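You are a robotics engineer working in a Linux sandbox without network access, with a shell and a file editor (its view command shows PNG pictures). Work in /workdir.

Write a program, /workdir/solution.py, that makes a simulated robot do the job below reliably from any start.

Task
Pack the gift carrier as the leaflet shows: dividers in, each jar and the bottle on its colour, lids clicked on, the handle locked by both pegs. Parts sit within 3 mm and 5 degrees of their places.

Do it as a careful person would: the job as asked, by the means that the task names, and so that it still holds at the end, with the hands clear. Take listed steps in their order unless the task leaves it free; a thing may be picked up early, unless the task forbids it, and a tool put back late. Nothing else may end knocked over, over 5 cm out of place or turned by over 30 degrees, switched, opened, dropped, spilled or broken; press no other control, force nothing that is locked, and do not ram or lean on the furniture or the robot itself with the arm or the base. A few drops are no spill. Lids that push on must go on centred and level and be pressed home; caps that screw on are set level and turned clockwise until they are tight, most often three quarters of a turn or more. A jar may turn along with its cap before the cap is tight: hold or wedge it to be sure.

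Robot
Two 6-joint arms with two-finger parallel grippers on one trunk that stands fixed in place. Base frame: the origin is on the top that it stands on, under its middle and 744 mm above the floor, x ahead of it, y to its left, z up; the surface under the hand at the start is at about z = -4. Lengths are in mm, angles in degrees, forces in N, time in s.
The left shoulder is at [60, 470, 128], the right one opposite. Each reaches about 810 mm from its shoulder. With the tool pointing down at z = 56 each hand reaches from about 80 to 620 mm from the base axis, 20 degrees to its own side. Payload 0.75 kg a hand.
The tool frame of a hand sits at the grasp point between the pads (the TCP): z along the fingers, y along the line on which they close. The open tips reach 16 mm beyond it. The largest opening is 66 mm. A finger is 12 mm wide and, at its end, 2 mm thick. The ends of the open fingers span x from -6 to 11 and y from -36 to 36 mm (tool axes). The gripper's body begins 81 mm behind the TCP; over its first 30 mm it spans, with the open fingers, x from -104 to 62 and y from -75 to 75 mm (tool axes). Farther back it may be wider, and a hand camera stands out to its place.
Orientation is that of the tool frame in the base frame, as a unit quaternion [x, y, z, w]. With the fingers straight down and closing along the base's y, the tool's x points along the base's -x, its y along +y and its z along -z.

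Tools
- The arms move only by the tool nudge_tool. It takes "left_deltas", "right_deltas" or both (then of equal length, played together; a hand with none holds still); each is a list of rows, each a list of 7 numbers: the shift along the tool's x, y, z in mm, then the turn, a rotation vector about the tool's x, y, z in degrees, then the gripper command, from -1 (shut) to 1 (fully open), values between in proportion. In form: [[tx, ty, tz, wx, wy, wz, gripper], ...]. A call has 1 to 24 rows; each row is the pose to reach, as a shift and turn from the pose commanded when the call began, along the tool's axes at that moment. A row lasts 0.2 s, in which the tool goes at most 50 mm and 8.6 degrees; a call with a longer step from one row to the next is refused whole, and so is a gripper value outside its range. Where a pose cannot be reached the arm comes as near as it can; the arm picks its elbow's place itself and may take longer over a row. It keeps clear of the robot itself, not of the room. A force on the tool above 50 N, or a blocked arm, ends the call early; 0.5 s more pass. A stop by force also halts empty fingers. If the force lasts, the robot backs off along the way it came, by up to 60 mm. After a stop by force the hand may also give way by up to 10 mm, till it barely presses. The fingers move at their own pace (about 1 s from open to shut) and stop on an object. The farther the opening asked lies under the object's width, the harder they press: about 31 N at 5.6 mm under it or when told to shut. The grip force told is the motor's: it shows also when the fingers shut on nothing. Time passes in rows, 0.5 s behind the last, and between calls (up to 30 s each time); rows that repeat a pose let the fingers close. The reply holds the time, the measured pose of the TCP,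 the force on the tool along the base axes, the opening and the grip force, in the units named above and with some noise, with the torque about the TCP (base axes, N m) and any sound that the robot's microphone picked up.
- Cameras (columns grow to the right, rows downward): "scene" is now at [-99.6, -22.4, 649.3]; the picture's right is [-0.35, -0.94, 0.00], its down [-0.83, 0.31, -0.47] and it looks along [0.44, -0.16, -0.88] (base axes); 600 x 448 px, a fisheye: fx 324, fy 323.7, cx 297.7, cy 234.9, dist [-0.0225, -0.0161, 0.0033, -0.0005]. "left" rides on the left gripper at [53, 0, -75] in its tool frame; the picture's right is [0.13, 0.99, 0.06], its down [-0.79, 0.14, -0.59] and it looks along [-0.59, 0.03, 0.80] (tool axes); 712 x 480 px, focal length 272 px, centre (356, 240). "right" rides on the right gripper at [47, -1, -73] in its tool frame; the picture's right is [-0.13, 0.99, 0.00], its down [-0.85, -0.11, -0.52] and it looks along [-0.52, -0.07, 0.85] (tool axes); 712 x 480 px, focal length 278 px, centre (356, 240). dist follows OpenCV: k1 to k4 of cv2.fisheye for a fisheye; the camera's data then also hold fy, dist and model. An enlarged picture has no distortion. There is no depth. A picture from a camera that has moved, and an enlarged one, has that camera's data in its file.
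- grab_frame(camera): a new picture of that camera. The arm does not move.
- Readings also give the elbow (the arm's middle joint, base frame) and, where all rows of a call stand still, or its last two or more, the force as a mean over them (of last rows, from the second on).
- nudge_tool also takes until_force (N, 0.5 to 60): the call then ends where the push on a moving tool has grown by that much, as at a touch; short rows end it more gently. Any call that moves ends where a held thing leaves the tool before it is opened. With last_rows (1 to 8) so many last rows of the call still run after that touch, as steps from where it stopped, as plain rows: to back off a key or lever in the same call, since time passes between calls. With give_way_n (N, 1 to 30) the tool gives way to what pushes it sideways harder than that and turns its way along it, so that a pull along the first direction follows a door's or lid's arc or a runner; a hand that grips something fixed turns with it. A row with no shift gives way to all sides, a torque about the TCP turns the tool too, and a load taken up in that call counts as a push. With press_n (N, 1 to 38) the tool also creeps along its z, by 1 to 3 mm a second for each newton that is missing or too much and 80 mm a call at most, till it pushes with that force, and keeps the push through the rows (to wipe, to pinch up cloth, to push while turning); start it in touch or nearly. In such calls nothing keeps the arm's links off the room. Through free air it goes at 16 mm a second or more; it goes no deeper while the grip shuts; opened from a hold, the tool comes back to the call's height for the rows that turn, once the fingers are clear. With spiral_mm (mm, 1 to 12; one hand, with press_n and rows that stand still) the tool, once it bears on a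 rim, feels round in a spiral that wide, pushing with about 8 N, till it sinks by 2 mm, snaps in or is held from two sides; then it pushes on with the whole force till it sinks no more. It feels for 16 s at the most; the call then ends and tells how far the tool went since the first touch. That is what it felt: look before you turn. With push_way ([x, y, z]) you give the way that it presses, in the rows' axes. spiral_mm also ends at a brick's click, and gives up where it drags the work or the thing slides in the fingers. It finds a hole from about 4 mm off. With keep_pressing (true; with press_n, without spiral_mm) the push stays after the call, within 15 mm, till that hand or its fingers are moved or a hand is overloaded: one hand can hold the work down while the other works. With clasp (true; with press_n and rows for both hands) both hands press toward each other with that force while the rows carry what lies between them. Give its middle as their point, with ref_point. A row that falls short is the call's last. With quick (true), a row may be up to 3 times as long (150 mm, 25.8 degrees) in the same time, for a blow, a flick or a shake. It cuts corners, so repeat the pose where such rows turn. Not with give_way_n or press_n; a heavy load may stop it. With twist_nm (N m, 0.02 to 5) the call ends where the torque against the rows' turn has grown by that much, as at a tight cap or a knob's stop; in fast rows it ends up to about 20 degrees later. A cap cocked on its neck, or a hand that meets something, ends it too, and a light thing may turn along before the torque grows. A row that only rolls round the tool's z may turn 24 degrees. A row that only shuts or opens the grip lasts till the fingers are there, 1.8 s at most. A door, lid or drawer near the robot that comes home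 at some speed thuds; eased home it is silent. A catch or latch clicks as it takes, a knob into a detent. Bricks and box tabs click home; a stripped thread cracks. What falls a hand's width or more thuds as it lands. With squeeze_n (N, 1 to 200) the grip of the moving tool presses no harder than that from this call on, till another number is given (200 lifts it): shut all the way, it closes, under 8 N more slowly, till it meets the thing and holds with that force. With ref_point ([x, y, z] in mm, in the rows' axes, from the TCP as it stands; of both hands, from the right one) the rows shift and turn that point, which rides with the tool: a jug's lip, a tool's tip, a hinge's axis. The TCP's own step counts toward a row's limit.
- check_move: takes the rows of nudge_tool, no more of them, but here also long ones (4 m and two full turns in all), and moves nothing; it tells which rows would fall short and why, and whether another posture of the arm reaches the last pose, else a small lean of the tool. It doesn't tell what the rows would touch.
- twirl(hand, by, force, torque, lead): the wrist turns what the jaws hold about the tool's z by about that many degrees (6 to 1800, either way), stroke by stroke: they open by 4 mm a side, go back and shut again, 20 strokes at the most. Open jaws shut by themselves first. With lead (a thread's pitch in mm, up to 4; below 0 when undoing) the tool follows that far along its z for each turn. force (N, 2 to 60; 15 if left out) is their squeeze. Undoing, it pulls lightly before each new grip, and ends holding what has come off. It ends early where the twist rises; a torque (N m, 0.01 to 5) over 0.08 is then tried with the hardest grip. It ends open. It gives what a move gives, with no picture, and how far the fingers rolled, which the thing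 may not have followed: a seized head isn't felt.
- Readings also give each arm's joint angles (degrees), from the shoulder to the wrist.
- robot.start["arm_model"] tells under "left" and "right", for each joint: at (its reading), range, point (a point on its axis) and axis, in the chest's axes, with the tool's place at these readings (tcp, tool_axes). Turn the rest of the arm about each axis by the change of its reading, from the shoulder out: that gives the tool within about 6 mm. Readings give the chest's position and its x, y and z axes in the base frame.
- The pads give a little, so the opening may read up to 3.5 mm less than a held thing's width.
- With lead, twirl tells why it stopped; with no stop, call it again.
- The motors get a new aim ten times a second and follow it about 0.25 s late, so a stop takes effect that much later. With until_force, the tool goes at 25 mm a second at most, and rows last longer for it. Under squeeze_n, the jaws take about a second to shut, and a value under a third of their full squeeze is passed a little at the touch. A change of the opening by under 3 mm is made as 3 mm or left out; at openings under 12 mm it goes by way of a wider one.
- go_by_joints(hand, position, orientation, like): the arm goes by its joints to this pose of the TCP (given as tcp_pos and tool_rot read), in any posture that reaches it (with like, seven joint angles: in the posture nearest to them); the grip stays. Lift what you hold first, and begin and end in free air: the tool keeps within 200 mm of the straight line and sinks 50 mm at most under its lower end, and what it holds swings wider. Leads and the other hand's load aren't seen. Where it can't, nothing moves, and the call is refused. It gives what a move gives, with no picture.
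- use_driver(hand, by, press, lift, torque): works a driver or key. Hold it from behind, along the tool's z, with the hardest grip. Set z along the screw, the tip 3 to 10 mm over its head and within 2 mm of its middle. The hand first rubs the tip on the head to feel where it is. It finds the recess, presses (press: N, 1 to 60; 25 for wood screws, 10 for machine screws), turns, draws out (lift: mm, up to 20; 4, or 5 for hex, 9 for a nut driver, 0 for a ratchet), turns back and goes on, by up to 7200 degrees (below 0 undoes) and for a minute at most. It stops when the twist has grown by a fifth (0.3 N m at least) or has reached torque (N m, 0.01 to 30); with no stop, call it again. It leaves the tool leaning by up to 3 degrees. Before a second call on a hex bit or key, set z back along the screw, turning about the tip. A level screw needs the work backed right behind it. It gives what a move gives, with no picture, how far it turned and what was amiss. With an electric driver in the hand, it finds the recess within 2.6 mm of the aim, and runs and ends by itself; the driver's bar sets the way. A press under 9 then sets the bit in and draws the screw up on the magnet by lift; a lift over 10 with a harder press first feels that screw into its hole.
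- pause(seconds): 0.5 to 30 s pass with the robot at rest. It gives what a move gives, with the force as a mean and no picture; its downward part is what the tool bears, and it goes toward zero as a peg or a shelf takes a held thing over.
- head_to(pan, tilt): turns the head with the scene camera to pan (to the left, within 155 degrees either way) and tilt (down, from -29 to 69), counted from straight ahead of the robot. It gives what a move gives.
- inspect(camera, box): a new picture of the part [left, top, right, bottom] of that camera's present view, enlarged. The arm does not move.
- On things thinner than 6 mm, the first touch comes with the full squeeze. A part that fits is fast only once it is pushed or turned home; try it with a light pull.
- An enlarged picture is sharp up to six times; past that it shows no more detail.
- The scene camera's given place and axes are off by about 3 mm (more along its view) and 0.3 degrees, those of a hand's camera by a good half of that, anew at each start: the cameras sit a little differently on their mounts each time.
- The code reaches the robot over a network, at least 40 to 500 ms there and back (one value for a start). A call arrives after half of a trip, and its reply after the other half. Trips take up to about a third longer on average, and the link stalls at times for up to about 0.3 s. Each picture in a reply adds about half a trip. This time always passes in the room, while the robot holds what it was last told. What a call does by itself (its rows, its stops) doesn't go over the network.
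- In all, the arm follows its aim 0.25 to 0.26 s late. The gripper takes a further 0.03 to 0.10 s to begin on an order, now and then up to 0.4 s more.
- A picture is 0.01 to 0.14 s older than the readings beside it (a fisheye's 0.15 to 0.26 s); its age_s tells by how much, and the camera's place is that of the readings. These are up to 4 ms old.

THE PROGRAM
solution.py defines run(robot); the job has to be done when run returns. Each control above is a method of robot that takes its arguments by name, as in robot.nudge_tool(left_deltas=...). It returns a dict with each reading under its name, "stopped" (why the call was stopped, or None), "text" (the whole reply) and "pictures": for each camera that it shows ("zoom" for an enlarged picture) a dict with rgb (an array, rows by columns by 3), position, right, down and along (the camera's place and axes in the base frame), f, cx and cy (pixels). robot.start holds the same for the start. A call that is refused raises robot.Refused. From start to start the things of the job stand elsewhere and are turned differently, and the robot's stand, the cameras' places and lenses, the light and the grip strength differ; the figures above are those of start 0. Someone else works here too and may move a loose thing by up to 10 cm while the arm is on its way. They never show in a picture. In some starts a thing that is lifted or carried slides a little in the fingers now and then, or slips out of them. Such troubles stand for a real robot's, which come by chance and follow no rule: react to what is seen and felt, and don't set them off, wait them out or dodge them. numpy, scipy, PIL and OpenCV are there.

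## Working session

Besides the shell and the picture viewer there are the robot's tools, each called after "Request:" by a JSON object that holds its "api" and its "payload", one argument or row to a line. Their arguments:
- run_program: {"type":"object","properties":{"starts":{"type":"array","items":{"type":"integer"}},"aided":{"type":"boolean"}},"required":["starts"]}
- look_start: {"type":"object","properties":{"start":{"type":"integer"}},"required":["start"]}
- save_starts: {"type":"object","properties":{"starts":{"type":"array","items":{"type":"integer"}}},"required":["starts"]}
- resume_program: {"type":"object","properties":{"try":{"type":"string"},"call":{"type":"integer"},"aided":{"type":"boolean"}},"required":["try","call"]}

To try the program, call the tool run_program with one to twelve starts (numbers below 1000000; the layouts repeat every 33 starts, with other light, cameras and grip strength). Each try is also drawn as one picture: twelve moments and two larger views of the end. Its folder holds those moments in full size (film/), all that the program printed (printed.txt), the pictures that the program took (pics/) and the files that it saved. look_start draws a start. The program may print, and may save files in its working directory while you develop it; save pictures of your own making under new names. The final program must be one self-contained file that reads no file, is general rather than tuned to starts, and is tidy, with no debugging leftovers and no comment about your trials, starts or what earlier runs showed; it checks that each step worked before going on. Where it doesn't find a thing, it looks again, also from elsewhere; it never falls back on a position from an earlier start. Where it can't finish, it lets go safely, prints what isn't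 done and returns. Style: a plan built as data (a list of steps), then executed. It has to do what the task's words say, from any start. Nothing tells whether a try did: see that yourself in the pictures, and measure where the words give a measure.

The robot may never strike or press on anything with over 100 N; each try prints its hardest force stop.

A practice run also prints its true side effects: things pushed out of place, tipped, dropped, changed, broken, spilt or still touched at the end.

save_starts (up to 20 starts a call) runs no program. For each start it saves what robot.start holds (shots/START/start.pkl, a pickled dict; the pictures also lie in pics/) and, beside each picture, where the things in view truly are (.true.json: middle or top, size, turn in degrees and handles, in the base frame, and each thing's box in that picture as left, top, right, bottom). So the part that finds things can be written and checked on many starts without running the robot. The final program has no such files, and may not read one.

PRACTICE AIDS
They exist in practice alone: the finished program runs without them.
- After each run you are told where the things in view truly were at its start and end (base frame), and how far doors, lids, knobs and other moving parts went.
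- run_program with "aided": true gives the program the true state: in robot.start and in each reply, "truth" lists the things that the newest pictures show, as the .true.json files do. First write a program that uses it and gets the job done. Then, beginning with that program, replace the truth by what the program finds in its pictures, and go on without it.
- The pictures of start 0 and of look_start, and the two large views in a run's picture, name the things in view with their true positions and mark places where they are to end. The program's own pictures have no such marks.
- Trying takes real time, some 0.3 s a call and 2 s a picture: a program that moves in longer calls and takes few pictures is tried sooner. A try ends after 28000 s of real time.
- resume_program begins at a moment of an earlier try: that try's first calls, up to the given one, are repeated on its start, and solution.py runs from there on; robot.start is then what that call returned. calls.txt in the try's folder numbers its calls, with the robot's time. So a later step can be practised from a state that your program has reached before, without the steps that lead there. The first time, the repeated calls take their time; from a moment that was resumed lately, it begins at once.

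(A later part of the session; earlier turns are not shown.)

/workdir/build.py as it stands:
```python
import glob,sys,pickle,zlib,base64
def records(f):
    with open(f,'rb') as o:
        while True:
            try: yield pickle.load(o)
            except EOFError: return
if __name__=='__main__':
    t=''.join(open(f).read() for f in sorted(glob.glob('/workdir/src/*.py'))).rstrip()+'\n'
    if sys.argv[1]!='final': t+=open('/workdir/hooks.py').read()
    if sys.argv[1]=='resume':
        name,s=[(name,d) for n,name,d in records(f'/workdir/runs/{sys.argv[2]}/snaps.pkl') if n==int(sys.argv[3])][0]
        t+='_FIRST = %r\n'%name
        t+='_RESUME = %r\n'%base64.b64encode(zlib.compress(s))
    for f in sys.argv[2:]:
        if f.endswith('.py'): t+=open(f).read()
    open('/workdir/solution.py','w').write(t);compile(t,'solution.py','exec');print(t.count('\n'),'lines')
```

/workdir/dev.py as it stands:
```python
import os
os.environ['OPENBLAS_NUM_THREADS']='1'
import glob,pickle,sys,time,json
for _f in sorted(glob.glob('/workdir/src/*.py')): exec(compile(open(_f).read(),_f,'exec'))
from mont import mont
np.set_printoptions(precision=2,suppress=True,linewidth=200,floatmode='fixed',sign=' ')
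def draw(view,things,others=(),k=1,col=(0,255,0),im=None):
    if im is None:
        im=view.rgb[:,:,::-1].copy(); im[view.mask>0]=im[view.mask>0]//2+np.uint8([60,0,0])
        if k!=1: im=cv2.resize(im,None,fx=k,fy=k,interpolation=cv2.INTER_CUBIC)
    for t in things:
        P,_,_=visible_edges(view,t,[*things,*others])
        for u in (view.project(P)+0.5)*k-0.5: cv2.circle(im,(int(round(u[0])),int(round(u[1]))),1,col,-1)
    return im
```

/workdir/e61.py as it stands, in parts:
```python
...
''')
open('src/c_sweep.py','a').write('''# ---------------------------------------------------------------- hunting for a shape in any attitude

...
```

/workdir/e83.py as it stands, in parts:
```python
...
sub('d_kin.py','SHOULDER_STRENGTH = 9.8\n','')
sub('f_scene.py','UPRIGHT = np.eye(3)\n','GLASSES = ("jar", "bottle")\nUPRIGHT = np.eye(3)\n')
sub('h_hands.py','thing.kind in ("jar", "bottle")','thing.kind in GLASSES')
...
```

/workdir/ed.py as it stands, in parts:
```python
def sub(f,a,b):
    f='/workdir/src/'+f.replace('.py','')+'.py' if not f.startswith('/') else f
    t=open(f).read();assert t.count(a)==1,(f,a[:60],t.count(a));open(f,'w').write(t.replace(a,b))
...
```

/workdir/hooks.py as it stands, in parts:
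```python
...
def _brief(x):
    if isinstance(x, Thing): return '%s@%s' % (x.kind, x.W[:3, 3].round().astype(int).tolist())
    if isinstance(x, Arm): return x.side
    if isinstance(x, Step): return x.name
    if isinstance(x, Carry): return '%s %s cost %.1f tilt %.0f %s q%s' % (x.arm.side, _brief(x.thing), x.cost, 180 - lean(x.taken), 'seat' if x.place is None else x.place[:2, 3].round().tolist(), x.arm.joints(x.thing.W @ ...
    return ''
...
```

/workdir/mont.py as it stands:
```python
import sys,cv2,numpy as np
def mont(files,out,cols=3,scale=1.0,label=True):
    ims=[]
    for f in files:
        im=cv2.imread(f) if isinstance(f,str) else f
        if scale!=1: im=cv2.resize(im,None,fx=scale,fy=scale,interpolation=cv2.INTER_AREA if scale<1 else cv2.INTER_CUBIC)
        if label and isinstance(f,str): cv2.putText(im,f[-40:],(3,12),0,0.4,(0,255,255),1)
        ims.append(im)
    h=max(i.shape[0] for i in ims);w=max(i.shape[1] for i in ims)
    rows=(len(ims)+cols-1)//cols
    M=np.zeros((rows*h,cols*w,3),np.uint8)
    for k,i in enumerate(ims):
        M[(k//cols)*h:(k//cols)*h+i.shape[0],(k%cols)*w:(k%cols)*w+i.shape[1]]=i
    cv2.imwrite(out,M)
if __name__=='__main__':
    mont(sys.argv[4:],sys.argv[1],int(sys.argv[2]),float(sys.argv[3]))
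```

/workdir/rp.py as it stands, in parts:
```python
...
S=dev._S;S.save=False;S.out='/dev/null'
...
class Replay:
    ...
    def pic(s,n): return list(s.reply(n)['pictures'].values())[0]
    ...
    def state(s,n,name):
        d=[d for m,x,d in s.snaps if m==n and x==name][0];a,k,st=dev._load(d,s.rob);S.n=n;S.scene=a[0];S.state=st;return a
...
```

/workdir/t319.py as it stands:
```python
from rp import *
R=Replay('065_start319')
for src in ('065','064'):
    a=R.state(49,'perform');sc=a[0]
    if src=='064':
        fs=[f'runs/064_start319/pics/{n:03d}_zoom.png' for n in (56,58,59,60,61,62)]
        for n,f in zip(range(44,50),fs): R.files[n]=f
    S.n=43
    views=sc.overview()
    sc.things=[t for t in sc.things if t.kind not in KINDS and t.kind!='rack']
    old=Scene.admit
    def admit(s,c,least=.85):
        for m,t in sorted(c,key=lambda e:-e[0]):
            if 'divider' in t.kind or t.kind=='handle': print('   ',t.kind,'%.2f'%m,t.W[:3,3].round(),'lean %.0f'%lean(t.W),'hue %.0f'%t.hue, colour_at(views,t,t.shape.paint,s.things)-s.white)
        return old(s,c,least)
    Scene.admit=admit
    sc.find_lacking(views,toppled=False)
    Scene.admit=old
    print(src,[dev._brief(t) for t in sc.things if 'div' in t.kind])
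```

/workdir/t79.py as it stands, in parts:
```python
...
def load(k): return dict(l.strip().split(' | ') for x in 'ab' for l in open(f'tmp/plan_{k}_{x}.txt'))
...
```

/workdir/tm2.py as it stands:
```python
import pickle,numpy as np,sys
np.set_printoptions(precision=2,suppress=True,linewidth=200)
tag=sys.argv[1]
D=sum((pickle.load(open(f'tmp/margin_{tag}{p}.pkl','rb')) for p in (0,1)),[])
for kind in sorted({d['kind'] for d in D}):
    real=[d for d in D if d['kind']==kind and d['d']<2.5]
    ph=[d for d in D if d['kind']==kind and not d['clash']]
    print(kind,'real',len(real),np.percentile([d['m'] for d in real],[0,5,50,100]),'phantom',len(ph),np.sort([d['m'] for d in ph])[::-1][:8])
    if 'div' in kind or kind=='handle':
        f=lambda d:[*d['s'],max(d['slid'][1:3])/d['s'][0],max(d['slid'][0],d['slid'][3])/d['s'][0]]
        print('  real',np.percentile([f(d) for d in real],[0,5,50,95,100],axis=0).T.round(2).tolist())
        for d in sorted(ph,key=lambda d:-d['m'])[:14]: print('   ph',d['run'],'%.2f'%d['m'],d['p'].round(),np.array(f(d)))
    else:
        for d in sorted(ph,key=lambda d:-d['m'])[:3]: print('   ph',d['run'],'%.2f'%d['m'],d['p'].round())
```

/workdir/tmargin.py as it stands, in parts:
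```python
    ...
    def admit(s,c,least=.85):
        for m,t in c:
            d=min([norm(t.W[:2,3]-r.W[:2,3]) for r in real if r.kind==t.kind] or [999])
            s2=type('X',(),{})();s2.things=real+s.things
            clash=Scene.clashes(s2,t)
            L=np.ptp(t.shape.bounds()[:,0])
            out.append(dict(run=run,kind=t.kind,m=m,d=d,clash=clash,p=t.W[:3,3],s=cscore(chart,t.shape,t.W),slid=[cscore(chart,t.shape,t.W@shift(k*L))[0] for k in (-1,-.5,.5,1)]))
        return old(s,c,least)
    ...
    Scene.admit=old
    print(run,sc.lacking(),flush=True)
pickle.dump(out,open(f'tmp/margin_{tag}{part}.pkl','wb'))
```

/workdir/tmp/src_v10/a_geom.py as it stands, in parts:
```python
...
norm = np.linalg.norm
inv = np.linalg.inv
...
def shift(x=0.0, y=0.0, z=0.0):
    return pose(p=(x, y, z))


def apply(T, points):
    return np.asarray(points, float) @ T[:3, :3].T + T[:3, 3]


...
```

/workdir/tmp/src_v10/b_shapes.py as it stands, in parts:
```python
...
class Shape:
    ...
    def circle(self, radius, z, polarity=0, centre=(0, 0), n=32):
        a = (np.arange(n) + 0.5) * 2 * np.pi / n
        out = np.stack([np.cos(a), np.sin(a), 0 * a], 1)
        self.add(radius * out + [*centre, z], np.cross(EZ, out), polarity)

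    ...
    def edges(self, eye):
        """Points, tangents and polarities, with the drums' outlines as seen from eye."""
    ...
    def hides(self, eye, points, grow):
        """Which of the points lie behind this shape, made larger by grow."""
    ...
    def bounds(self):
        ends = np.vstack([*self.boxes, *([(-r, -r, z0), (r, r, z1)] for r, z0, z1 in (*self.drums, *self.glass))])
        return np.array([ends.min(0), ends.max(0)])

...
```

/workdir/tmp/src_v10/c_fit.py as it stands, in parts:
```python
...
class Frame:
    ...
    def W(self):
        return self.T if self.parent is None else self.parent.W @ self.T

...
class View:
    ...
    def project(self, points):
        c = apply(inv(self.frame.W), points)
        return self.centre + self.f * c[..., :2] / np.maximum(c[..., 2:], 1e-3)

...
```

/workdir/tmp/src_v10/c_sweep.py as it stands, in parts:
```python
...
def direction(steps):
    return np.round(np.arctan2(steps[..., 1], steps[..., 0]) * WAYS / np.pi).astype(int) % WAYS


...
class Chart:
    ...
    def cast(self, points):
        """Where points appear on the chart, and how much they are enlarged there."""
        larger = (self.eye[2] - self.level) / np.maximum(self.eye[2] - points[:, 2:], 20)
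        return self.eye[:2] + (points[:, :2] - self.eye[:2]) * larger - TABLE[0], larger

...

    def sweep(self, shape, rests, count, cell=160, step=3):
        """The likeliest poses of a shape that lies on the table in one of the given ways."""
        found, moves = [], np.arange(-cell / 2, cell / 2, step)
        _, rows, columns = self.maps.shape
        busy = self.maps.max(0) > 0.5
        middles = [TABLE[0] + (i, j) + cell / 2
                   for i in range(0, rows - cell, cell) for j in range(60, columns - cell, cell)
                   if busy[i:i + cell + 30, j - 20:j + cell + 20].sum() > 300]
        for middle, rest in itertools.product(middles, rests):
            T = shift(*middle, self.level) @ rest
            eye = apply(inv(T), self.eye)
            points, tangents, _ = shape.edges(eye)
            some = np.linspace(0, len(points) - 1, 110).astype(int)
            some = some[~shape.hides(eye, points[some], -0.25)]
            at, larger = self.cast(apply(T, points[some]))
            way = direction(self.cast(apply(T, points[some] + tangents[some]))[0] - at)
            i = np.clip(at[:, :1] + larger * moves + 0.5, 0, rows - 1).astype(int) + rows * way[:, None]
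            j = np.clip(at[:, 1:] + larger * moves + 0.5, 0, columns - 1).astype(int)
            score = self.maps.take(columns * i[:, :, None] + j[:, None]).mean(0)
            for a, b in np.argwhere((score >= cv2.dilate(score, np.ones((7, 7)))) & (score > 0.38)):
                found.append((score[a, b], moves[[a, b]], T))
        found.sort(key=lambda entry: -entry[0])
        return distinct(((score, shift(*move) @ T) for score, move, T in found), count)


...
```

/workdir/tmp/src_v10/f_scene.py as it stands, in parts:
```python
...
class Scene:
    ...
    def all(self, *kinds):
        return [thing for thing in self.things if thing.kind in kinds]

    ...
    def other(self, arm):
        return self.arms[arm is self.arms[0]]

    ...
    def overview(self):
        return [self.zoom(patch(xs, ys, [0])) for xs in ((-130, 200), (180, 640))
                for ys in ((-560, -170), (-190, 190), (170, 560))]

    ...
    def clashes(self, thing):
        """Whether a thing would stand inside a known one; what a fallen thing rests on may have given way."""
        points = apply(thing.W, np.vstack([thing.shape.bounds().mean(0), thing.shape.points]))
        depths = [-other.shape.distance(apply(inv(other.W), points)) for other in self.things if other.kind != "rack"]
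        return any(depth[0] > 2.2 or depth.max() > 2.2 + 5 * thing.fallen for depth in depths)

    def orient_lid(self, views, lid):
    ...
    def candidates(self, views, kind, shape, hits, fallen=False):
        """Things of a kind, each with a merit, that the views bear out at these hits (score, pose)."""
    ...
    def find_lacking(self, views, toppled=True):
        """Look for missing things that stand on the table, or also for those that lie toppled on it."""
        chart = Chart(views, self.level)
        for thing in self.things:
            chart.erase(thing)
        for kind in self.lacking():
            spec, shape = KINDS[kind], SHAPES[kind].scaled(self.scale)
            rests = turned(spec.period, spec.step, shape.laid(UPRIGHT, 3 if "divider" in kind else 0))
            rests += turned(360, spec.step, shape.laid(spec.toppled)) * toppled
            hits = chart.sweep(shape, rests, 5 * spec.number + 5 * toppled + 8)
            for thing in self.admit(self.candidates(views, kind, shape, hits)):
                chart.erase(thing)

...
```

```bash
cd /workdir && sed -i "s/if d\['kind'\]==kind and not d\['clash'\]\]/if d['kind']==kind and not d['clash'] and d['d']>2.5]/; s/\[:14\]/[:40]/" tm2.py && python3 tm2.py a | cut -c1-200 | awk '/long divider/{s=1} /peg real/{s=0} !(s&&/ph /)'; python3 - <<'EOF'
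import pickle,numpy as np,collections
D=sum((pickle.load(open(f'/workdir/tmp/margin_a{p}.pkl','rb')) for p in (0,1)),[])
for k in ('peg','lid','jar','handle','short divider'):
    print(k,'self-clash',np.mean([d['clash'] for d in D if d['kind']==k and d['d']<2.5]),[(d['run'],round(d['m'],2),d['p'].round().tolist()) for d in D if d['kind']==k and d['d']<2.5 and d['m']<1.03])
EOF
```

```text
bottle real 78 [1.07 1.1  1.23 1.26] phantom 0 []
handle real 83 [0.88 1.05 1.14 1.24] phantom 24 [0.93 0.88 0.87 0.86 0.86 0.85 0.85 0.83]
  real [[0.63, 0.65, 0.71, 0.76, 0.81], [0.47, 0.64, 0.7, 0.76, 0.79], [0.59, 0.65, 0.72, 0.78, 0.81], [0.11, 0.16, 0.21, 0.27, 0.33], [0.17, 0.18, 0.25, 0.39, 0.46]]
   ph 036_start40 0.93 [399. 129.  -9.] [0.66 0.46 0.78 0.11 0.35]
   ph 050_start102 0.88 [408.  65.  -3.] [0.61 0.42 0.72 0.15 0.3 ]
   ph 041_start73 0.87 [398. 129.  -9.] [0.59 0.37 0.72 0.08 0.26]
   ph 036_start40 0.86 [409. 130. -10.] [0.64 0.45 0.76 0.11 0.52]
   ph 058_start305 0.86 [428. 159.  -2.] [0.56 0.37 0.66 0.14 0.46]
   ph 042_start84 0.85 [-59. 181.  -3.] [0.47 0.63 0.34 0.79 1.04]
   ph 048_start55 0.85 [-65. 179.  -4.] [0.45 0.66 0.29 1.02 0.98]
   ph 041_start73 0.83 [407. 130.  -9.] [0.59 0.42 0.69 0.09 0.48]
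   ph 036_start51 0.83 [-59. 180.  -3.] [0.48 0.61 0.37 0.98 0.99]
   ph 050_start107 0.83 [428. 159.  -2.] [0.53 0.34 0.63 0.15 0.43]
   ph 036_start35 0.83 [350. 114.  -5.] [0.58 0.36 0.71 0.21 0.39]
   ph 036_start36 0.83 [409.  65.  -2.] [0.55 0.38 0.65 0.17 0.37]
   ph 046_start23 0.81 [448. 212.  -8.] [0.68 0.62 0.72 0.14 0.22]
   ph 041_start68 0.81 [349. 114.  -4.] [0.58 0.35 0.71 0.2  0.41]
   ph 065_start319 0.81 [432. 241.  -3.] [0.53 0.32 0.66 0.15 0.26]
   ph 050_start105 0.81 [370. 138.  -6.] [0.6  0.43 0.7  0.07 0.33]
   ph 048_start62 0.80 [387. 146.  -7.] [0.57 0.35 0.7  0.09 0.29]
   ph 041_start72 0.80 [371. 137.  -6.] [0.58 0.4  0.69 0.07 0.36]
   ph 044_start23 0.78 [446. 212.  -8.] [0.61 0.4  0.73 0.09 0.26]
   ph 048_start89 0.77 [ -39. -184.   -9.] [0.38 0.61 0.2  0.85 0.91]
   ph 051_start111 0.75 [-58. 169.  -1.] [0.34 0.61 0.13 0.78 0.61]
   ph 036_start51 0.71 [-61. 164.  -3.] [0.44 0.6  0.31 1.11 1.04]
   ph 053_start122 0.71 [ -41. -161.   -8.] [0.34 0.59 0.15 0.94 1.  ]
   ph 048_start55 0.70 [-65. 162.  -4.] [0.4  0.67 0.21 1.13 1.14]
jar real 395 [0.93 1.08 1.16 1.26] phantom 0 []
lid real 390 [0.88 1.06 1.19 1.27] phantom 0 []
long divider real 78 [1.05 1.09 1.15 1.19] phantom 21 [0.95 0.94 0.93 0.93 0.92 0.91 0.91 0.9 ]
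  real [[0.6, 0.63, 0.68, 0.73, 0.73], [0.71, 0.73, 0.77, 0.81, 0.82], [0.41, 0.47, 0.55, 0.67, 0.73], [0.11, 0.14, 0.24, 0.42, 0.44], [0.09, 0.1, 0.14, 0.28, 0.5]]
peg real 160 [0.99 1.04 1.15 1.27] phantom 125 [0.99 0.93 0.85 0.84 0.84 0.84 0.84 0.83]
   ph 042_start77 0.99 [346. 372. -11.]
   ph 051_start110 0.93 [346. 372. -11.]
   ph 051_start115 0.85 [358. 459.  -9.]
short divider real 161 [0.97 1.05 1.11 1.27] phantom 85 [1.12 1.1  1.08 1.07 1.06 1.04 1.04 1.04]
  real [[0.56, 0.61, 0.67, 0.8, 0.85], [0.67, 0.7, 0.76, 0.86, 0.89], [0.33, 0.4, 0.54, 0.69, 0.82], [0.26, 0.27, 0.38, 0.5, 0.56], [0.1, 0.11, 0.16, 0.27, 0.36]]
   ph 050_start106 1.12 [ -71. -287.   -6.] [0.72 0.86 0.49 0.98 0.99]
   ph 036_start40 1.10 [-73. 164.  -7.] [0.65 0.84 0.32 1.04 0.73]
   ph 065_start319 1.08 [ -73. -176.   -0.] [0.71 0.91 0.38 0.98 0.74]
   ph 050_start106 1.07 [-71. 173.  -5.] [0.66 0.83 0.35 0.96 0.93]
   ph 050_start106 1.06 [ -71. -275.   -6.] [0.7  0.86 0.43 1.02 1.03]
   ph 050_start106 1.04 [-71. 183.  -6.] [0.66 0.83 0.36 0.95 0.74]
   ph 036_start40 1.04 [-73. 180.  -8.] [0.68 0.85 0.37 0.96 0.75]
   ph 050_start106 1.04 [ -71. -238.   -7.] [0.71 0.87 0.44 1.02 1.01]
   ph 036_start40 1.03 [-73. 223.  -8.] [0.69 0.84 0.42 0.95 0.89]
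   ph 065_start319 1.03 [ -73. -238.   -1.] [0.7  0.88 0.41 1.01 0.95]
   ph 050_start106 1.03 [ -71. -214.   -6.] [0.7  0.88 0.41 1.   0.97]
   ph 050_start106 1.02 [-71. 220.  -5.] [0.69 0.83 0.43 0.93 0.86]
   ph 036_start40 1.01 [-73. 199.  -8.] [0.68 0.84 0.38 0.97 1.01]
   ph 036_start40 1.00 [-73. 192.  -8.] [0.68 0.84 0.38 0.97 0.83]
   ph 050_start106 1.00 [ -71. -247.   -7.] [0.71 0.86 0.44 1.01 1.01]
   ph 065_start319 1.00 [ -73. -226.   -1.] [0.72 0.89 0.43 1.   0.94]
   ph 050_start106 1.00 [-71. 195.  -5.] [0.66 0.83 0.35 0.96 0.93]
   ph 065_start319 1.00 [-75. 238.  -1.] [0.7  0.85 0.43 0.93 0.86]
   ph 050_start106 0.98 [-71. 209.  -6.] [0.66 0.83 0.36 0.97 0.89]
   ph 036_start40 0.98 [ -71. -245.   -7.] [0.71 0.86 0.45 1.   0.96]
   ph 065_start319 0.98 [-75. 216.  -0.] [0.67 0.84 0.36 0.95 0.81]
   ph 036_start40 0.98 [-73. 212.  -8.] [0.68 0.84 0.38 0.98 0.91]
   ph 050_start103 0.98 [ -91. -208.   -4.] [0.72 0.87 0.46 0.98 0.88]
   ph 041_start67 0.97 [-74. 149.  -7.] [0.65 0.82 0.34 1.   0.94]
   ph 036_start40 0.96 [ -72. -236.   -6.] [0.71 0.86 0.45 1.   0.95]
   ph 042_start83 0.92 [ -89. -174.   -5.] [0.52 0.66 0.27 1.04 0.79]
   ph 050_start106 0.92 [-71. 239.  -6.] [0.59 0.78 0.26 1.11 1.07]
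   ph 050_start106 0.92 [-71. 228.  -5.] [0.62 0.82 0.26 1.06 1.02]
   ph 065_start319 0.92 [-76. 282.  -1.] [0.53 0.66 0.31 1.25 1.2 ]
   ph 065_start319 0.91 [-76. 256.  -1.] [0.61 0.8  0.26 1.1  1.04]
   ph 065_start319 0.91 [ -74. -121.    0.] [0.71 0.91 0.38 1.02 0.98]
   ph 036_start43 0.90 [ -99. -214.   -7.] [0.54 0.65 0.36 1.02 0.91]
   ph 036_start49 0.90 [316. 314.  -5.] [0.45 0.54 0.3  0.46 0.17]
   ph 048_start62 0.90 [ -86. -279.   -4.] [0.57 0.67 0.41 0.95 0.92]
   ph 051_start115 0.90 [-111. -223.   -5.] [0.54 0.64 0.38 0.99 0.99]
   ph 048_start55 0.89 [-72. 280.  -1.] [0.61 0.69 0.47 0.99 0.77]
   ph 036_start43 0.89 [-102. -267.   -6.] [0.56 0.66 0.37 0.98 0.95]
   ph 051_start115 0.89 [-75. 195.  -6.] [0.5  0.6  0.34 1.01 0.84]
   ph 036_start43 0.89 [-78. 284.  -7.] [0.54 0.61 0.43 0.94 0.92]
   ph 048_start62 0.89 [ -84. -174.   -5.] [0.53 0.63 0.36 1.04 0.83]
peg self-clash 1.0 [('041_start69', np.float64(1.02), [453.0, -17.0, -3.0]), ('041_start69', np.float64(1.01), [91.0, -189.0, -3.0]), ('042_start80', np.float64(1.01), [318.0, 355.0, -6.0]), ('050_start102', np.float64(1.03), [454.0, -17.0, -3.0]), ('050_start106', np.float64(0.99), [460.0, -135.0, -10.0])]
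lid self-clash 1.0 [('036_start37', np.float64(1.02), [471.0, 389.0, -5.0]), ('036_start42', np.float64(0.97), [502.0, 301.0, -7.0]), ('036_start52', np.float64(0.9), [363.0, 375.0, -7.0]), ('041_start75', np.float64(0.98), [502.0, 302.0, -8.0]), ('042_start85', np.float64(0.9), [363.0, 375.0, -7.0]), ('048_start62', np.float64(0.93), [442.0, 56.0, -8.0]), ('048_start91', np.float64(1.03), [348.0, 83.0, -7.0]), ('050_start103', np.float64(0.99), [470.0, 388.0, -5.0]), ('050_start108', np.float64(0.98), [502.0, 301.0, -8.0]), ('051_start118', np.float64(0.88), [364.0, 374.0, -8.0]), ('053_start124', np.float64(1.03), [347.0, 83.0, -7.0])]
jar self-clash 1.0 [('036_start52', np.float64(0.93), [404.0, -167.0, -7.0]), ('042_start81', np.float64(1.02), [521.0, -353.0, -2.0]), ('042_start85', np.float64(0.94), [403.0, -167.0, -7.0]), ('053_start122', np.float64(0.99), [501.0, -289.0, -8.0]), ('042_start78', np.float64(1.02), [469.0, -193.0, -1.0]), ('044_start23', np.float64(1.02), [501.0, -289.0, -9.0]), ('046_start23', np.float64(1.02), [501.0, -289.0, -8.0]), ('046_start56', np.float64(0.97), [501.0, -290.0, -9.0]), ('048_start89', np.float64(1.02), [501.0, -289.0, -9.0]), ('051_start118', np.float64(0.96), [403.0, -167.0, -7.0])]
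handle self-clash 0.0 [('050_start101', np.float64(0.88), [347.0, 114.0, -4.0]), ('044_start26', np.float64(0.99), [396.0, 212.0, -1.0]), ('048_start59', np.float64(0.99), [396.0, 212.0, -0.0]), ('050_start108', np.float64(1.03), [423.0, 152.0, -8.0])]
short divider self-clash 0.012422360248447204 [('051_start109', np.float64(1.01), [259.0, 212.0, -9.0]), ('036_start43', np.float64(0.97), [260.0, 212.0, -8.0]), ('042_start76', np.float64(1.02), [259.0, 212.0, -8.0]), ('042_start80', np.float64(1.02), [226.0, 225.0, -4.0]), ('048_start59', np.float64(1.02), [214.0, 275.0, 2.0])]
```

```bash
cd /workdir && cat > tm3.py <<'EOF'
import pickle,numpy as np,collections,sys
tag=sys.argv[1]
D=sum((pickle.load(open(f'/workdir/tmp/margin_{tag}{p}.pkl','rb')) for p in (0,1)),[])
rat=lambda d:max(d['slid'][1:3])/d['s'][0]
for k in sorted({d['kind'] for d in D}):
    print(k,'real ratio',np.percentile([rat(d) for d in D if d['kind']==k and d['d']<2.5],[50,95,99,100]).round(2))
N={'peg':2,'short divider':2,'jar':5,'lid':5}
M=[]
for run in sorted({d['run'] for d in D}):
    for k in {d['kind'] for d in D}:
        real=sorted([d['m'] for d in D if d['run']==run and d['kind']==k and d['d']<2.5])[::-1][:N.get(k,1)]
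        ph=[d for d in D if d['run']==run and d['kind']==k and d['d']>2.5 and not d['clash'] and rat(d)<.7]
        if ph and real:
            b=max(ph,key=lambda d:d['m']);M.append((round(float(real[-1]-b['m']),2),run,k,len(real),round(float(b['m']),2),b['p'].round().tolist(),round(float(rat(b)),2)))
for m in sorted(M)[:14]: print(m)
EOF
python3 tm3.py a; cat > t77.py <<'EOF'
from rp import *
R=Replay('042_start77');n=[m for m,x,d in R.snaps if x=='perform'][0];sc=R.state(n,'perform')[0];S.n=n-6
views=sc.overview();v=views[5];im=R.pic(n)['rgb'].copy()
uv=v.project(np.array([[346.,372,-11]]))[0].astype(int);cv2.circle(im,tuple(uv.tolist()),20,(0,255,255),1)
cv2.imwrite('tmp/m.png',im[:,:,::-1]);print([dev._brief(t) for t in sc.all('peg')])
EOF
./py t77.py
```

```text
bottle real ratio [0.14 0.31 0.4  0.41]
handle real ratio [0.21 0.27 0.33 0.33]
jar real ratio [0.09 0.3  0.4  0.64]
lid real ratio [0.03 0.3  0.36 0.59]
long divider real ratio [0.24 0.42 0.43 0.44]
peg real ratio [0.3  0.42 0.51 0.56]
short divider real ratio [0.38 0.5  0.53 0.56]
(0.17, '036_start49', 'short divider', 2, 0.9, [316.0, 314.0, -5.0], 0.46)
(0.19, '036_start36', 'peg', 2, 0.84, [465.0, -8.0, -3.0], 0.39)
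(0.2, '036_start40', 'peg', 2, 0.84, [463.0, -154.0, -10.0], 0.69)
(0.21, '050_start102', 'peg', 2, 0.81, [465.0, -8.0, -3.0], 0.45)
(0.22, '041_start73', 'peg', 2, 0.83, [473.0, -144.0, -10.0], 0.24)
(0.24, '041_start75', 'short divider', 2, 0.84, [309.0, 272.0, -6.0], 0.61)
(0.25, '044_start26', 'short divider', 2, 0.81, [265.0, 267.0, 1.0], 0.47)
(0.26, '041_start69', 'peg', 2, 0.76, [465.0, -5.0, -3.0], 0.46)
(0.27, '036_start42', 'short divider', 2, 0.83, [308.0, 273.0, -5.0], 0.58)
(0.27, '041_start67', 'peg', 2, 0.81, [116.0, -231.0, -9.0], 0.37)
(0.27, '041_start72', 'handle', 1, 0.8, [371.0, 137.0, -6.0], 0.07)
(0.27, '048_start57', 'peg', 2, 0.84, [236.0, 535.0, -6.0], 0.23)
(0.27, '050_start106', 'peg', 2, 0.8, [463.0, -155.0, -10.0], 0.69)
(0.28, '050_start102', 'handle', 1, 0.88, [408.0, 65.0, -3.0], 0.15)
['peg@[361, 386, -11]', 'peg@[199, 298, -11]']
```

View /workdir/tmp/m.png

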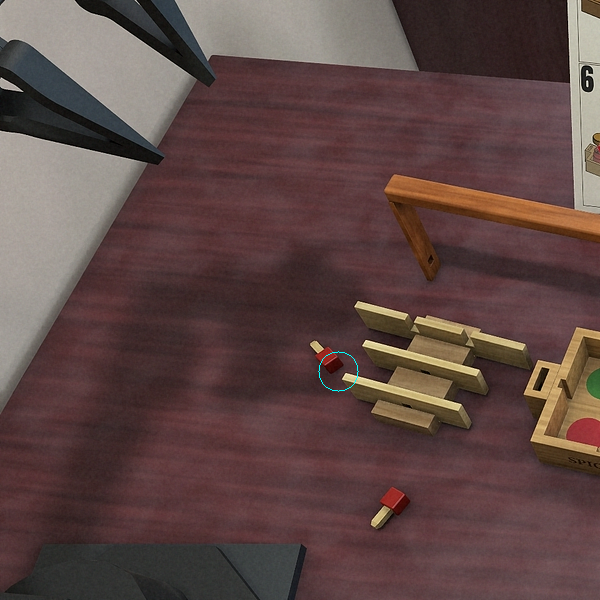

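```bash
cd /workdir && cat > e84.py <<'EOF'
from ed import sub
sub('c_sweep.py','''    def sweep(self, shape, rests, count, cell=160, step=3):
''','''    def outline(self, shape, T):
        """Some points on the visible edges of a shape: their places on the chart, enlargements and directions."""
        eye = apply(inv(T), self.eye)
        points, tangents, _ = shape.edges(eye)
        some = np.linspace(0, len(points) - 1, 110).astype(int)
        some = some[~shape.hides(eye, points[some], -0.25)]
        at, larger = self.cast(apply(T, points[some]))
        return at, larger, direction(self.cast(apply(T, points[some] + tangents[some]))[0] - at)

    def match(self, shape, T):
        at, _, way = self.outline(shape, T)
        i, j = np.clip(at + 0.5, 0, np.subtract(self.maps.shape[1:], 1)).astype(int).T
        return self.maps[way, i, j].mean()

    def goes_on(self, shape, score, T):
        """Whether a hit is no more than a stretch of some longer line, such as the table's edge."""
        half = np.ptp(shape.bounds()[:, 0]) / 2
        return max(self.match(shape, T @ shift(way)) for way in (-half, half)) > 0.7 * score

    def sweep(self, shape, rests, count, cell=160, step=3):
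''')
sub('c_sweep.py','''            eye = apply(inv(T), self.eye)
            points, tangents, _ = shape.edges(eye)
            some = np.linspace(0, len(points) - 1, 110).astype(int)
            some = some[~shape.hides(eye, points[some], -0.25)]
            at, larger = self.cast(apply(T, points[some]))
            way = direction(self.cast(apply(T, points[some] + tangents[some]))[0] - at)
''','''            at, larger, way = self.outline(shape, T)
''')
sub('f_scene.py','''            hits = chart.sweep(shape, rests, 5 * spec.number + 5 * toppled + 8)
            for thing in self.admit(self.candidates(views, kind, shape, hits)):
''','''            count = 5 * spec.number + 5 * toppled + 8
            hits = [hit for hit in chart.sweep(shape, rests, 4 * count) if not chart.goes_on(shape, *hit)]
            for thing in self.admit(self.candidates(views, kind, shape, hits[:count])):
''')
sub('f_scene.py','''        return any(depth[0] > 2.2 or depth.max() > 2.2 + 5 * thing.fallen for depth in depths)
''','''        known = any(norm(other.W[:3, 3] - thing.W[:3, 3]) < 5 for other in self.all(thing.kind))
        return known or any(depth[0] > 2.2 or depth.max() > 2.2 + 5 * thing.fallen for depth in depths)
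''')
EOF
python3 e84.py && python3 build.py dev && sed -i "s/    print(run,sc.lacking(),flush=True)/    print(run,sc.lacking(),'%.1f'%max(min([norm(t.W[:2,3]-r.W[:2,3]) for t in sc.all(r.kind)] or [999]) for r in real),flush=True)/" tmargin.py
(timeout 570 ./py tmargin.py 0 b > tmp/m0.txt 2>&1 &) ; timeout 570 ./py tmargin.py 1 b > tmp/m1.txt 2>&1; sleep 5; cat tmp/m0.txt tmp/m1.txt | tr '\n' ';'
```

```text
2606 lines
Traceback (most recent call last):;  File "/workdir/tmargin.py", line 38, in <module>;    sc.find_lacking(views,toppled=False);    ~~~~~~~~~~~~~~~^^^^^^^^^^^^^^^^^^^^^;  File "/workdir/src/f_scene.py", line 210, in find_lacking;    for thing in self.admit(self.candidates(views, kind, shape, hits[:count])):;                 ~~~~~~~~~~^^^^^^^^^^^^^^^^^^^^^^^^^^^^^^^^^^^^^^^^^^^^^^^^^^^;  File "/workdir/tmargin.py", line 33, in admit;    clash=Scene.clashes(s2,t);  File "/workdir/src/f_scene.py", line 139, in clashes;    known = any(norm(other.W[:3, 3] - thing.W[:3, 3]) < 5 for other in self.all(thing.kind));                                                                       ^^^^^^^^;AttributeError: 'X' object has no attribute 'all';Traceback (most recent call last):;  File "/workdir/tmargin.py", line 38, in <module>;    sc.find_lacking(views,toppled=False);    ~~~~~~~~~~~~~~~^^^^^^^^^^^^^^^^^^^^^;  File "/workdir/src/f_scene.py", line 210, in find_lacking;    for thing in self.admit(self.candidates(views, kind, shape, hits[:count])):;                 ~~~~~~~~~~^^^^^^^^^^^^^^^^^^^^^^^^^^^^^^^^^^^^^^^^^^^^^^^^^^^;  File "/workdir/tmargin.py", line 33, in admit;    clash=Scene.clashes(s2,t);  File "/workdir/src/f_scene.py", line 139, in clashes;    known = any(norm(other.W[:3, 3] - thing.W[:3, 3]) < 5 for other in self.all(thing.kind));                                                                       ^^^^^^^^;AttributeError: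 'X' object has no attribute 'all';
```

```bash
cd /workdir && cat > e85.py <<'EOF'
from ed import sub
sub('c_sweep.py','''        """Whether a hit is no more than a stretch of some longer line, such as the table's edge."""
        half = np.ptp(shape.bounds()[:, 0]) / 2
        return max(self.match(shape, T @ shift(way)) for way in (-half, half)) > 0.7 * score
''','''        """Whether a hit for a straight shape is only a stretch of some longer line, such as the table's edge."""
        half = np.ptp(shape.bounds()[:, 0]) / 2
        return not len(shape.drums) and max(self.match(shape, T @ shift(way)) for way in (-half, half)) > 0.7 * score
''')
EOF
python3 e85.py && python3 build.py dev && sed -i "s/s2=type('X',(),{})()/s2=__import__('copy').copy(s)/" tmargin.py
(timeout 570 ./py tmargin.py 0 b > tmp/m0.txt 2>&1 &) ; timeout 570 ./py tmargin.py 1 b > tmp/m1.txt 2>&1; sleep 5; cat tmp/m0.txt tmp/m1.txt | tr '\n' ';'
```

```text
2606 lines
036_start35 [] 0.0;036_start37 [] 0.0;036_start42 [] 0.0;036_start47 [] 0.0;036_start50 [] 0.0;036_start52 [] 0.0;041_start67 [] 0.0;041_start69 [] 0.0;041_start71 [] 0.0;041_start73 [] 0.0;041_start75 [] 0.0;042_start77 [] 0.0;042_start79 [] 0.0;042_start81 [] 0.0;042_start83 [] 0.0;042_start85 [] 0.0;044_start25 [] 0.0;044_start27 [] 0.0;046_start25 [] 0.0;046_start58 [] 0.0;048_start54 [] 0.0;048_start57 [] 0.0;048_start60 [] 0.0;048_start62 [] 0.0;048_start91 [] 0.0;050_start101 [] 0.0;050_start103 [] 0.0;050_start105 [] 0.0;050_start107 [] 0.0;050_start93 [] 0.0;051_start109 [] 0.0;051_start111 [] 0.0;051_start113 [] 0.0;051_start115 [] 0.0;051_start117 [] 0.0;053_start122 [] 0.0;053_start157 [] 0.0;053_start223 [] 0.0;058_start310 [] 0.0;036_start36 [] 0.0;036_start40 [] 0.0;036_start43 [] 0.0;036_start49 [] 0.0;036_start51 []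 0.0;041_start66 [] 0.0;041_start68 [] 0.0;041_start70 [] 0.0;041_start72 [] 0.0;041_start74 [] 0.0;042_start76 [] 0.0;042_start78 [] 0.0;042_start80 [] 0.0;042_start82 [] 0.0;042_start84 [] 0.0;044_start23 [] 0.0;044_start26 [] 0.0;046_start23 [] 0.0;046_start56 [] 0.0;048_start53 [] 0.0;048_start55 [] 0.0;048_start59 [] 0.0;048_start61 [] 0.0;048_start89 [] 0.0;050_start100 [] 0.0;050_start102 [] 0.0;050_start104 [] 0.0;050_start106 [] 0.0;050_start108 [] 0.0;050_start99 [] 0.0;051_start110 [] 0.0;051_start112 [] 0.0;051_start114 [] 0.0;051_start116 [] 0.0;051_start118 [] 0.0;053_start124 [] 0.0;053_start190 [] 0.0;058_start305 [] 0.0;065_start319 [] 0.0;
```

```bash
cd /workdir && sed -i 's/ and rat(d)<.7\]/]/' tm3.py && python3 tm3.py b | tail -14 | head -6; ./py t319.py; cat m56.py; cat meas.py; cat runs/064_start314/printed.txt
```

```text
(0.16, '042_start76', 'short divider', 2, 0.86, [-102.0, -283.0, -7.0], 0.95)
(0.17, '036_start49', 'short divider', 2, 0.9, [316.0, 314.0, -5.0], 0.46)
(0.19, '036_start36', 'peg', 2, 0.84, [465.0, -8.0, -3.0], 0.39)
(0.2, '036_start40', 'peg', 2, 0.84, [463.0, -154.0, -10.0], 0.69)
(0.2, '042_start83', 'short divider', 2, 0.85, [-118.0, 207.0, -7.0], 1.1)
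(0.21, '050_start102', 'peg', 2, 0.81, [465.0, -8.0, -3.0], 0.45)
    handle 1.11 [438.00 243.00  -4.00] lean 0 hue 40 [-0.69 -1.07 -1.76]
    handle 0.81 [432.00 241.00  -3.00] lean 0 hue 38 [-0.72 -0.97 -1.38]
    long divider 1.15 [279.00 313.00  -3.00] lean 0 hue 42 [-0.61 -0.81 -1.25]
    short divider 1.11 [197.00 321.00  -3.00] lean 0 hue 42 [-0.66 -0.86 -1.30]
    short divider 1.10 [238.00 317.00  -3.00] lean 0 hue 43 [-0.65 -0.85 -1.31]
    short divider 0.88 [ -73.00 -251.00    1.00] lean 0 hue 34 [-0.88 -1.06 -1.29]
    short divider 0.79 [245.00 314.00  -0.00] lean 0 hue 47 [ 0.07 -0.03 -0.35]
065 ['long divider@[279, 313, -3]', 'short divider@[197, 321, -3]', 'short divider@[238, 317, -3]']
    handle 1.11 [438.00 243.00  -4.00] lean 0 hue 39 [-0.68 -1.07 -1.76]
    handle 0.81 [432.00 241.00  -3.00] lean 0 hue 38 [-0.72 -0.98 -1.39]
    long divider 1.14 [279.00 312.00  -3.00] lean 0 hue 42 [-0.61 -0.81 -1.25]
    short divider 1.10 [197.00 321.00  -3.00] lean 0 hue 42 [-0.66 -0.86 -1.29]
    short divider 1.10 [238.00 317.00  -3.00] lean 0 hue 43 [-0.64 -0.85 -1.32]
    short divider 0.80 [245.00 314.00  -0.00] lean 0 hue 47 [ 0.08 -0.03 -0.35]
064 ['long divider@[279, 312, -3]', 'short divider@[197, 321, -3]', 'short divider@[238, 317, -3]']
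from meas import report
report({
300:((219,50,18,-98),[(219,50,22,82),(216,22,22,-8),(223,77,22,-8)],[(199,109),(191,54),(184,-2),(253,99),(239,-9),(247,46)],(220,50,63,-98),[(204,-58,23,-98),(235,158,23,82)]),
301:((292,24,18,-92),[(292,24,23,88),(293,54,23,178),(291,-6,23,-2)],[(264,86),(262,26),(260,-36),(324,83),(320,-37),(322,23)],(292,24,67,-92),[(295,142,23,88),(288,-94,23,-92)]),
302:((271,43,15,-87),[(271,43,20,93),(273,11,20,-177),(270,74,20,-177)],[(237,104),(240,43),(243,-19),(300,107),(306,-18),(302,43)],(271,44,66,-87),[(277,-80,20,-87),(265,166,20,93)]),
303:((183,9,15,-97),[(183,9,20,83),(181,-20,20,173),(187,36,20,173)],[(162,67),(155,12),(149,-43),(218,61),(205,-50),(211,5)],(183,9,61,-97),[(170,-100,20,-97),(197,118,20,83)]),
304:((261,-2,11,-93),[(261,-2,15,87),(260,-30,15,177),(263,25,15,-3)],[(237,56),(233,0),(231,-56),(292,52),(286,-59),(288,-4)],(261,-2,56,-93),[(255,-111,16,-93),(267,107,16,87)]),
305:((327,52,20,-95),[(327,52,25,85),(330,82,25,175),(325,21,25,175)],[(302,116),(296,55),(291,-6),(364,111),(351,-12),(356,49)],(327,53,71,-95),[(316,-69,26,-95),(338,173,26,85)]),
306:((274,29,16,-85),[(274,29,21,95),(277,-1,21,-175),(272,58,21,-175)],[(238,86),(244,27),(249,-34),(298,91),(309,-29),(303,31)],(274,30,65,-85),[(263,147,21,95),(284,-89,21,-85)]),
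307:((272,22,12,-94),[(272,22,17,86),(270,-7,17,176),(273,52,17,177)],[(246,82),(242,24),(239,-35),(304,79),(296,-38),(300,20)],(271,22,60,-94),[(279,138,17,86),(264,-93,17,-94)]),
308:((286,71,11,-104),[(286,70,16,76),(279,43,16,-14),(293,97,16,166)],[(272,133),(258,78),(245,21),(327,118),(300,7),(314,64)],(286,71,57,-104),[(313,178,16,76),(259,-37,16,-104)]),
309:((304,-9,23,-89),[(304,-8,29,91),(306,-41,29,1),(303,23,29,1)],[(272,57),(272,-10),(274,-75),(335,57),(338,-72),(337,-9)],(305,-9,76,-89),[(307,-136,29,-89),(302,119,29,91)]),
310:((264,17,19,96),[(264,17,24,96),(261,46,24,6),(268,-14,24,-174)],[(301,-41),(294,18),(287,79),(241,-47),(228,70),(234,13)],(264,17,67,-84),[(276,-100,24,-84),(251,133,24,96)]),
311:((268,5,15,-97),[(269,4,20,84),(265,-24,20,173),(271,32,20,173)],[(246,63),(240,8),(234,-49),(303,57),(289,-56),(297,2)],(269,4,61,-97),[(282,115,20,83),(255,-106,20,-97)]),
})
import numpy as np, json
def scale(s):
    for cam in ('scene','left','right'):
        T=json.load(open(f'shots/{s}/pics/000_{cam}.true.json'))
        T=T if isinstance(T,list) else T.get('things',T)
        for t in T:
            if t['name']=='gift carrier': return max(t['size'])/238
def report(D):
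  for s,(c,dv,js,h,pg) in D.items():
    a=np.radians(c[3]);o=np.array(c[:2],float)
    d=np.subtract(pg[0][:2],pg[1][:2]); a2=np.arctan2(d[1],d[0]); 
    if np.cos(a2-a)<0: a2+=np.pi
    a2=a+np.clip((a2-a+np.pi)%(2*np.pi)-np.pi,-np.radians(.5),np.radians(.5))
    R=np.array([[np.cos(a2),np.sin(a2)],[-np.sin(a2),np.cos(a2)]])
    o=o+np.clip(np.mean([dv[0][:2],h[:2],np.mean([dv[1][:2],dv[2][:2]],0),np.mean([pg[0][:2],pg[1][:2]],0),c[:2]],0)-o,-.5,.5)
    L=lambda p:R@(np.array(p[:2])-o)
    k2=scale(s)
    e=[min(np.hypot(*(L(j)-np.array([x,y])*k2)) for x in(-60,0,60) for y in(-30,30)) for j in js]
    ed=[np.hypot(*L(dv[0]))]+[min(np.hypot(*(L(p)-np.array([x,0])*k2)) for x in (-30,30)) for p in dv[1:]]
    ep=[min(np.hypot(*(L(p)-np.array([x,0])*k2)) for x in (-117.3,117.3)) for p in pg]
    ang=lambda t:(t-c[3]+45)%90-45
    print(s,'k %.3f'%(k2),'jars',np.round(e,1),'div',np.round(ed,1),[ang(d[3]) for d in dv],'handle %.1f'%np.hypot(*L(h)),ang(h[3]),'dz %.1f'%((h[2]-c[2])/k2),'pegs',np.round(ep,1),[ang(p[3]) for p in pg])
jar 1: the jar is not to be seen in the fingers
jar 1: the jar is not where it was seen
The carrier is packed and its handle is locked.
```

Request:
{"api": "save_starts", "payload": {
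  "starts": [312,313,314,315,316,317,318,319,320,321,322,323]
}}

```text
shots/312: start.pkl, pics/000_scene.true.json, pics/000_right.true.json, pics/000_left.true.json
shots/313: start.pkl, pics/000_scene.true.json, pics/000_right.true.json, pics/000_left.true.json
shots/314: start.pkl, pics/000_scene.true.json, pics/000_right.true.json, pics/000_left.true.json
shots/315: start.pkl, pics/000_scene.true.json, pics/000_right.true.json, pics/000_left.true.json
shots/316: start.pkl, pics/000_scene.true.json, pics/000_right.true.json, pics/000_left.true.json
shots/317: start.pkl, pics/000_scene.true.json, pics/000_right.true.json, pics/000_left.true.json
shots/318: start.pkl, pics/000_scene.true.json, pics/000_right.true.json, pics/000_left.true.json
shots/319: start.pkl, pics/000_scene.true.json, pics/000_right.true.json, pics/000_left.true.json
shots/320: start.pkl, pics/000_scene.true.json, pics/000_right.true.json, pics/000_left.true.json
shots/321: start.pkl, pics/000_scene.true.json, pics/000_right.true.json, pics/000_left.true.json
shots/322: start.pkl, pics/000_scene.true.json, pics/000_right.true.json, pics/000_left.true.json
shots/323: start.pkl, pics/000_scene.true.json, pics/000_right.true.json, pics/000_left.true.json
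```

```bash
cd /workdir && python3 - <<'EOF'
import glob,os
fs=sorted(glob.glob('runs/064_start314/pics/*.png'),key=lambda f:int(os.path.basename(f).split('_')[0]))
print(' '.join(os.path.basename(f)[:-4] for f in fs[30:150]))
EOF
```

```text
064_left 065_zoom 075_zoom 076_left 077_zoom 083_zoom 084_left 085_zoom 095_zoom 096_left 097_zoom 101_left 102_zoom 110_zoom 111_left 112_zoom 118_zoom 119_left 120_zoom 127_zoom 128_left 129_zoom 137_zoom 138_left 139_zoom 143_left 144_zoom 150_zoom 152_left 153_zoom 157_zoom 158_left 159_zoom 164_zoom 165_left 166_zoom 173_zoom 174_left 175_zoom 181_right 182_zoom 190_zoom 191_zoom 192_right 196_zoom 197_zoom 198_zoom 199_zoom 200_zoom 201_zoom 204_right 205_zoom 211_right 215_zoom 216_zoom 218_zoom 219_zoom 220_zoom 221_zoom 223_right 224_zoom 225_zoom 233_zoom 234_zoom 235_right 238_zoom 239_zoom 240_right 247_zoom 248_zoom 249_right 251_right 252_zoom 263_zoom 264_zoom 265_right 268_zoom 269_zoom 270_right 277_zoom 278_zoom 279_right 282_right 283_zoom 293_zoom 294_zoom 295_right 298_zoom 299_zoom 300_right 311_zoom 312_zoom 313_right 315_right 316_zoom 324_zoom 325_zoom 326_right 329_zoom 330_zoom 331_right 341_zoom 342_zoom 343_right 346_right 347_zoom 354_zoom 355_zoom 356_right 359_zoom 360_zoom 361_right 374_zoom 375_zoom 376_right 378_right 386_zoom 387_zoom 388_right 391_zoom
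```

View /workdir/runs/064_start314/film.png

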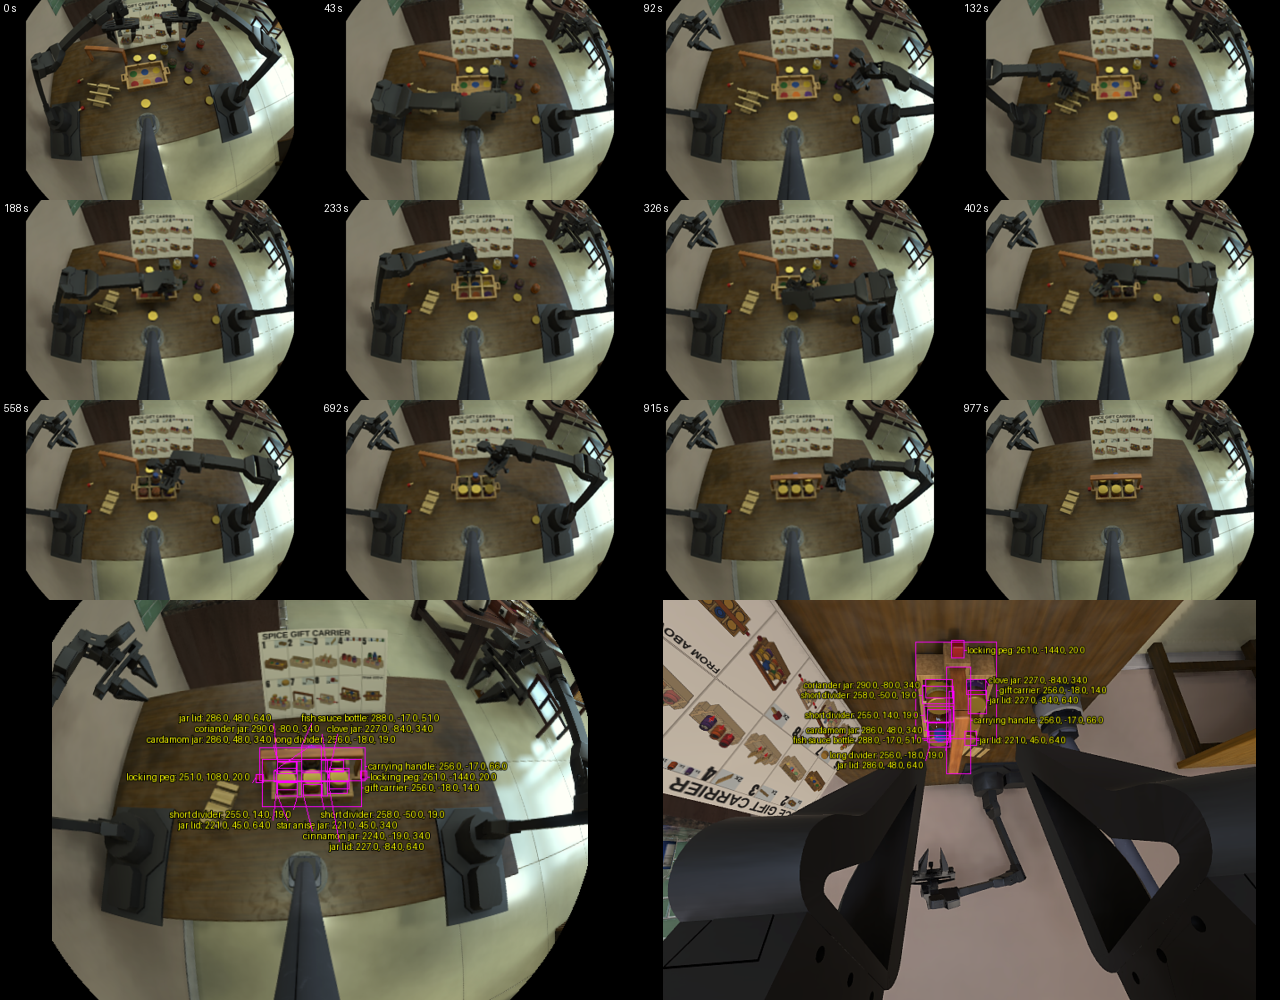

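```bash
cd /workdir/runs/064_start314/pics && python3 ../../../mont.py /workdir/tmp/m.png 3 0.62 181_right.png 190_zoom.png 192_right.png 204_right.png 211_right.png 235_right.png
```

```text
(no output)
```

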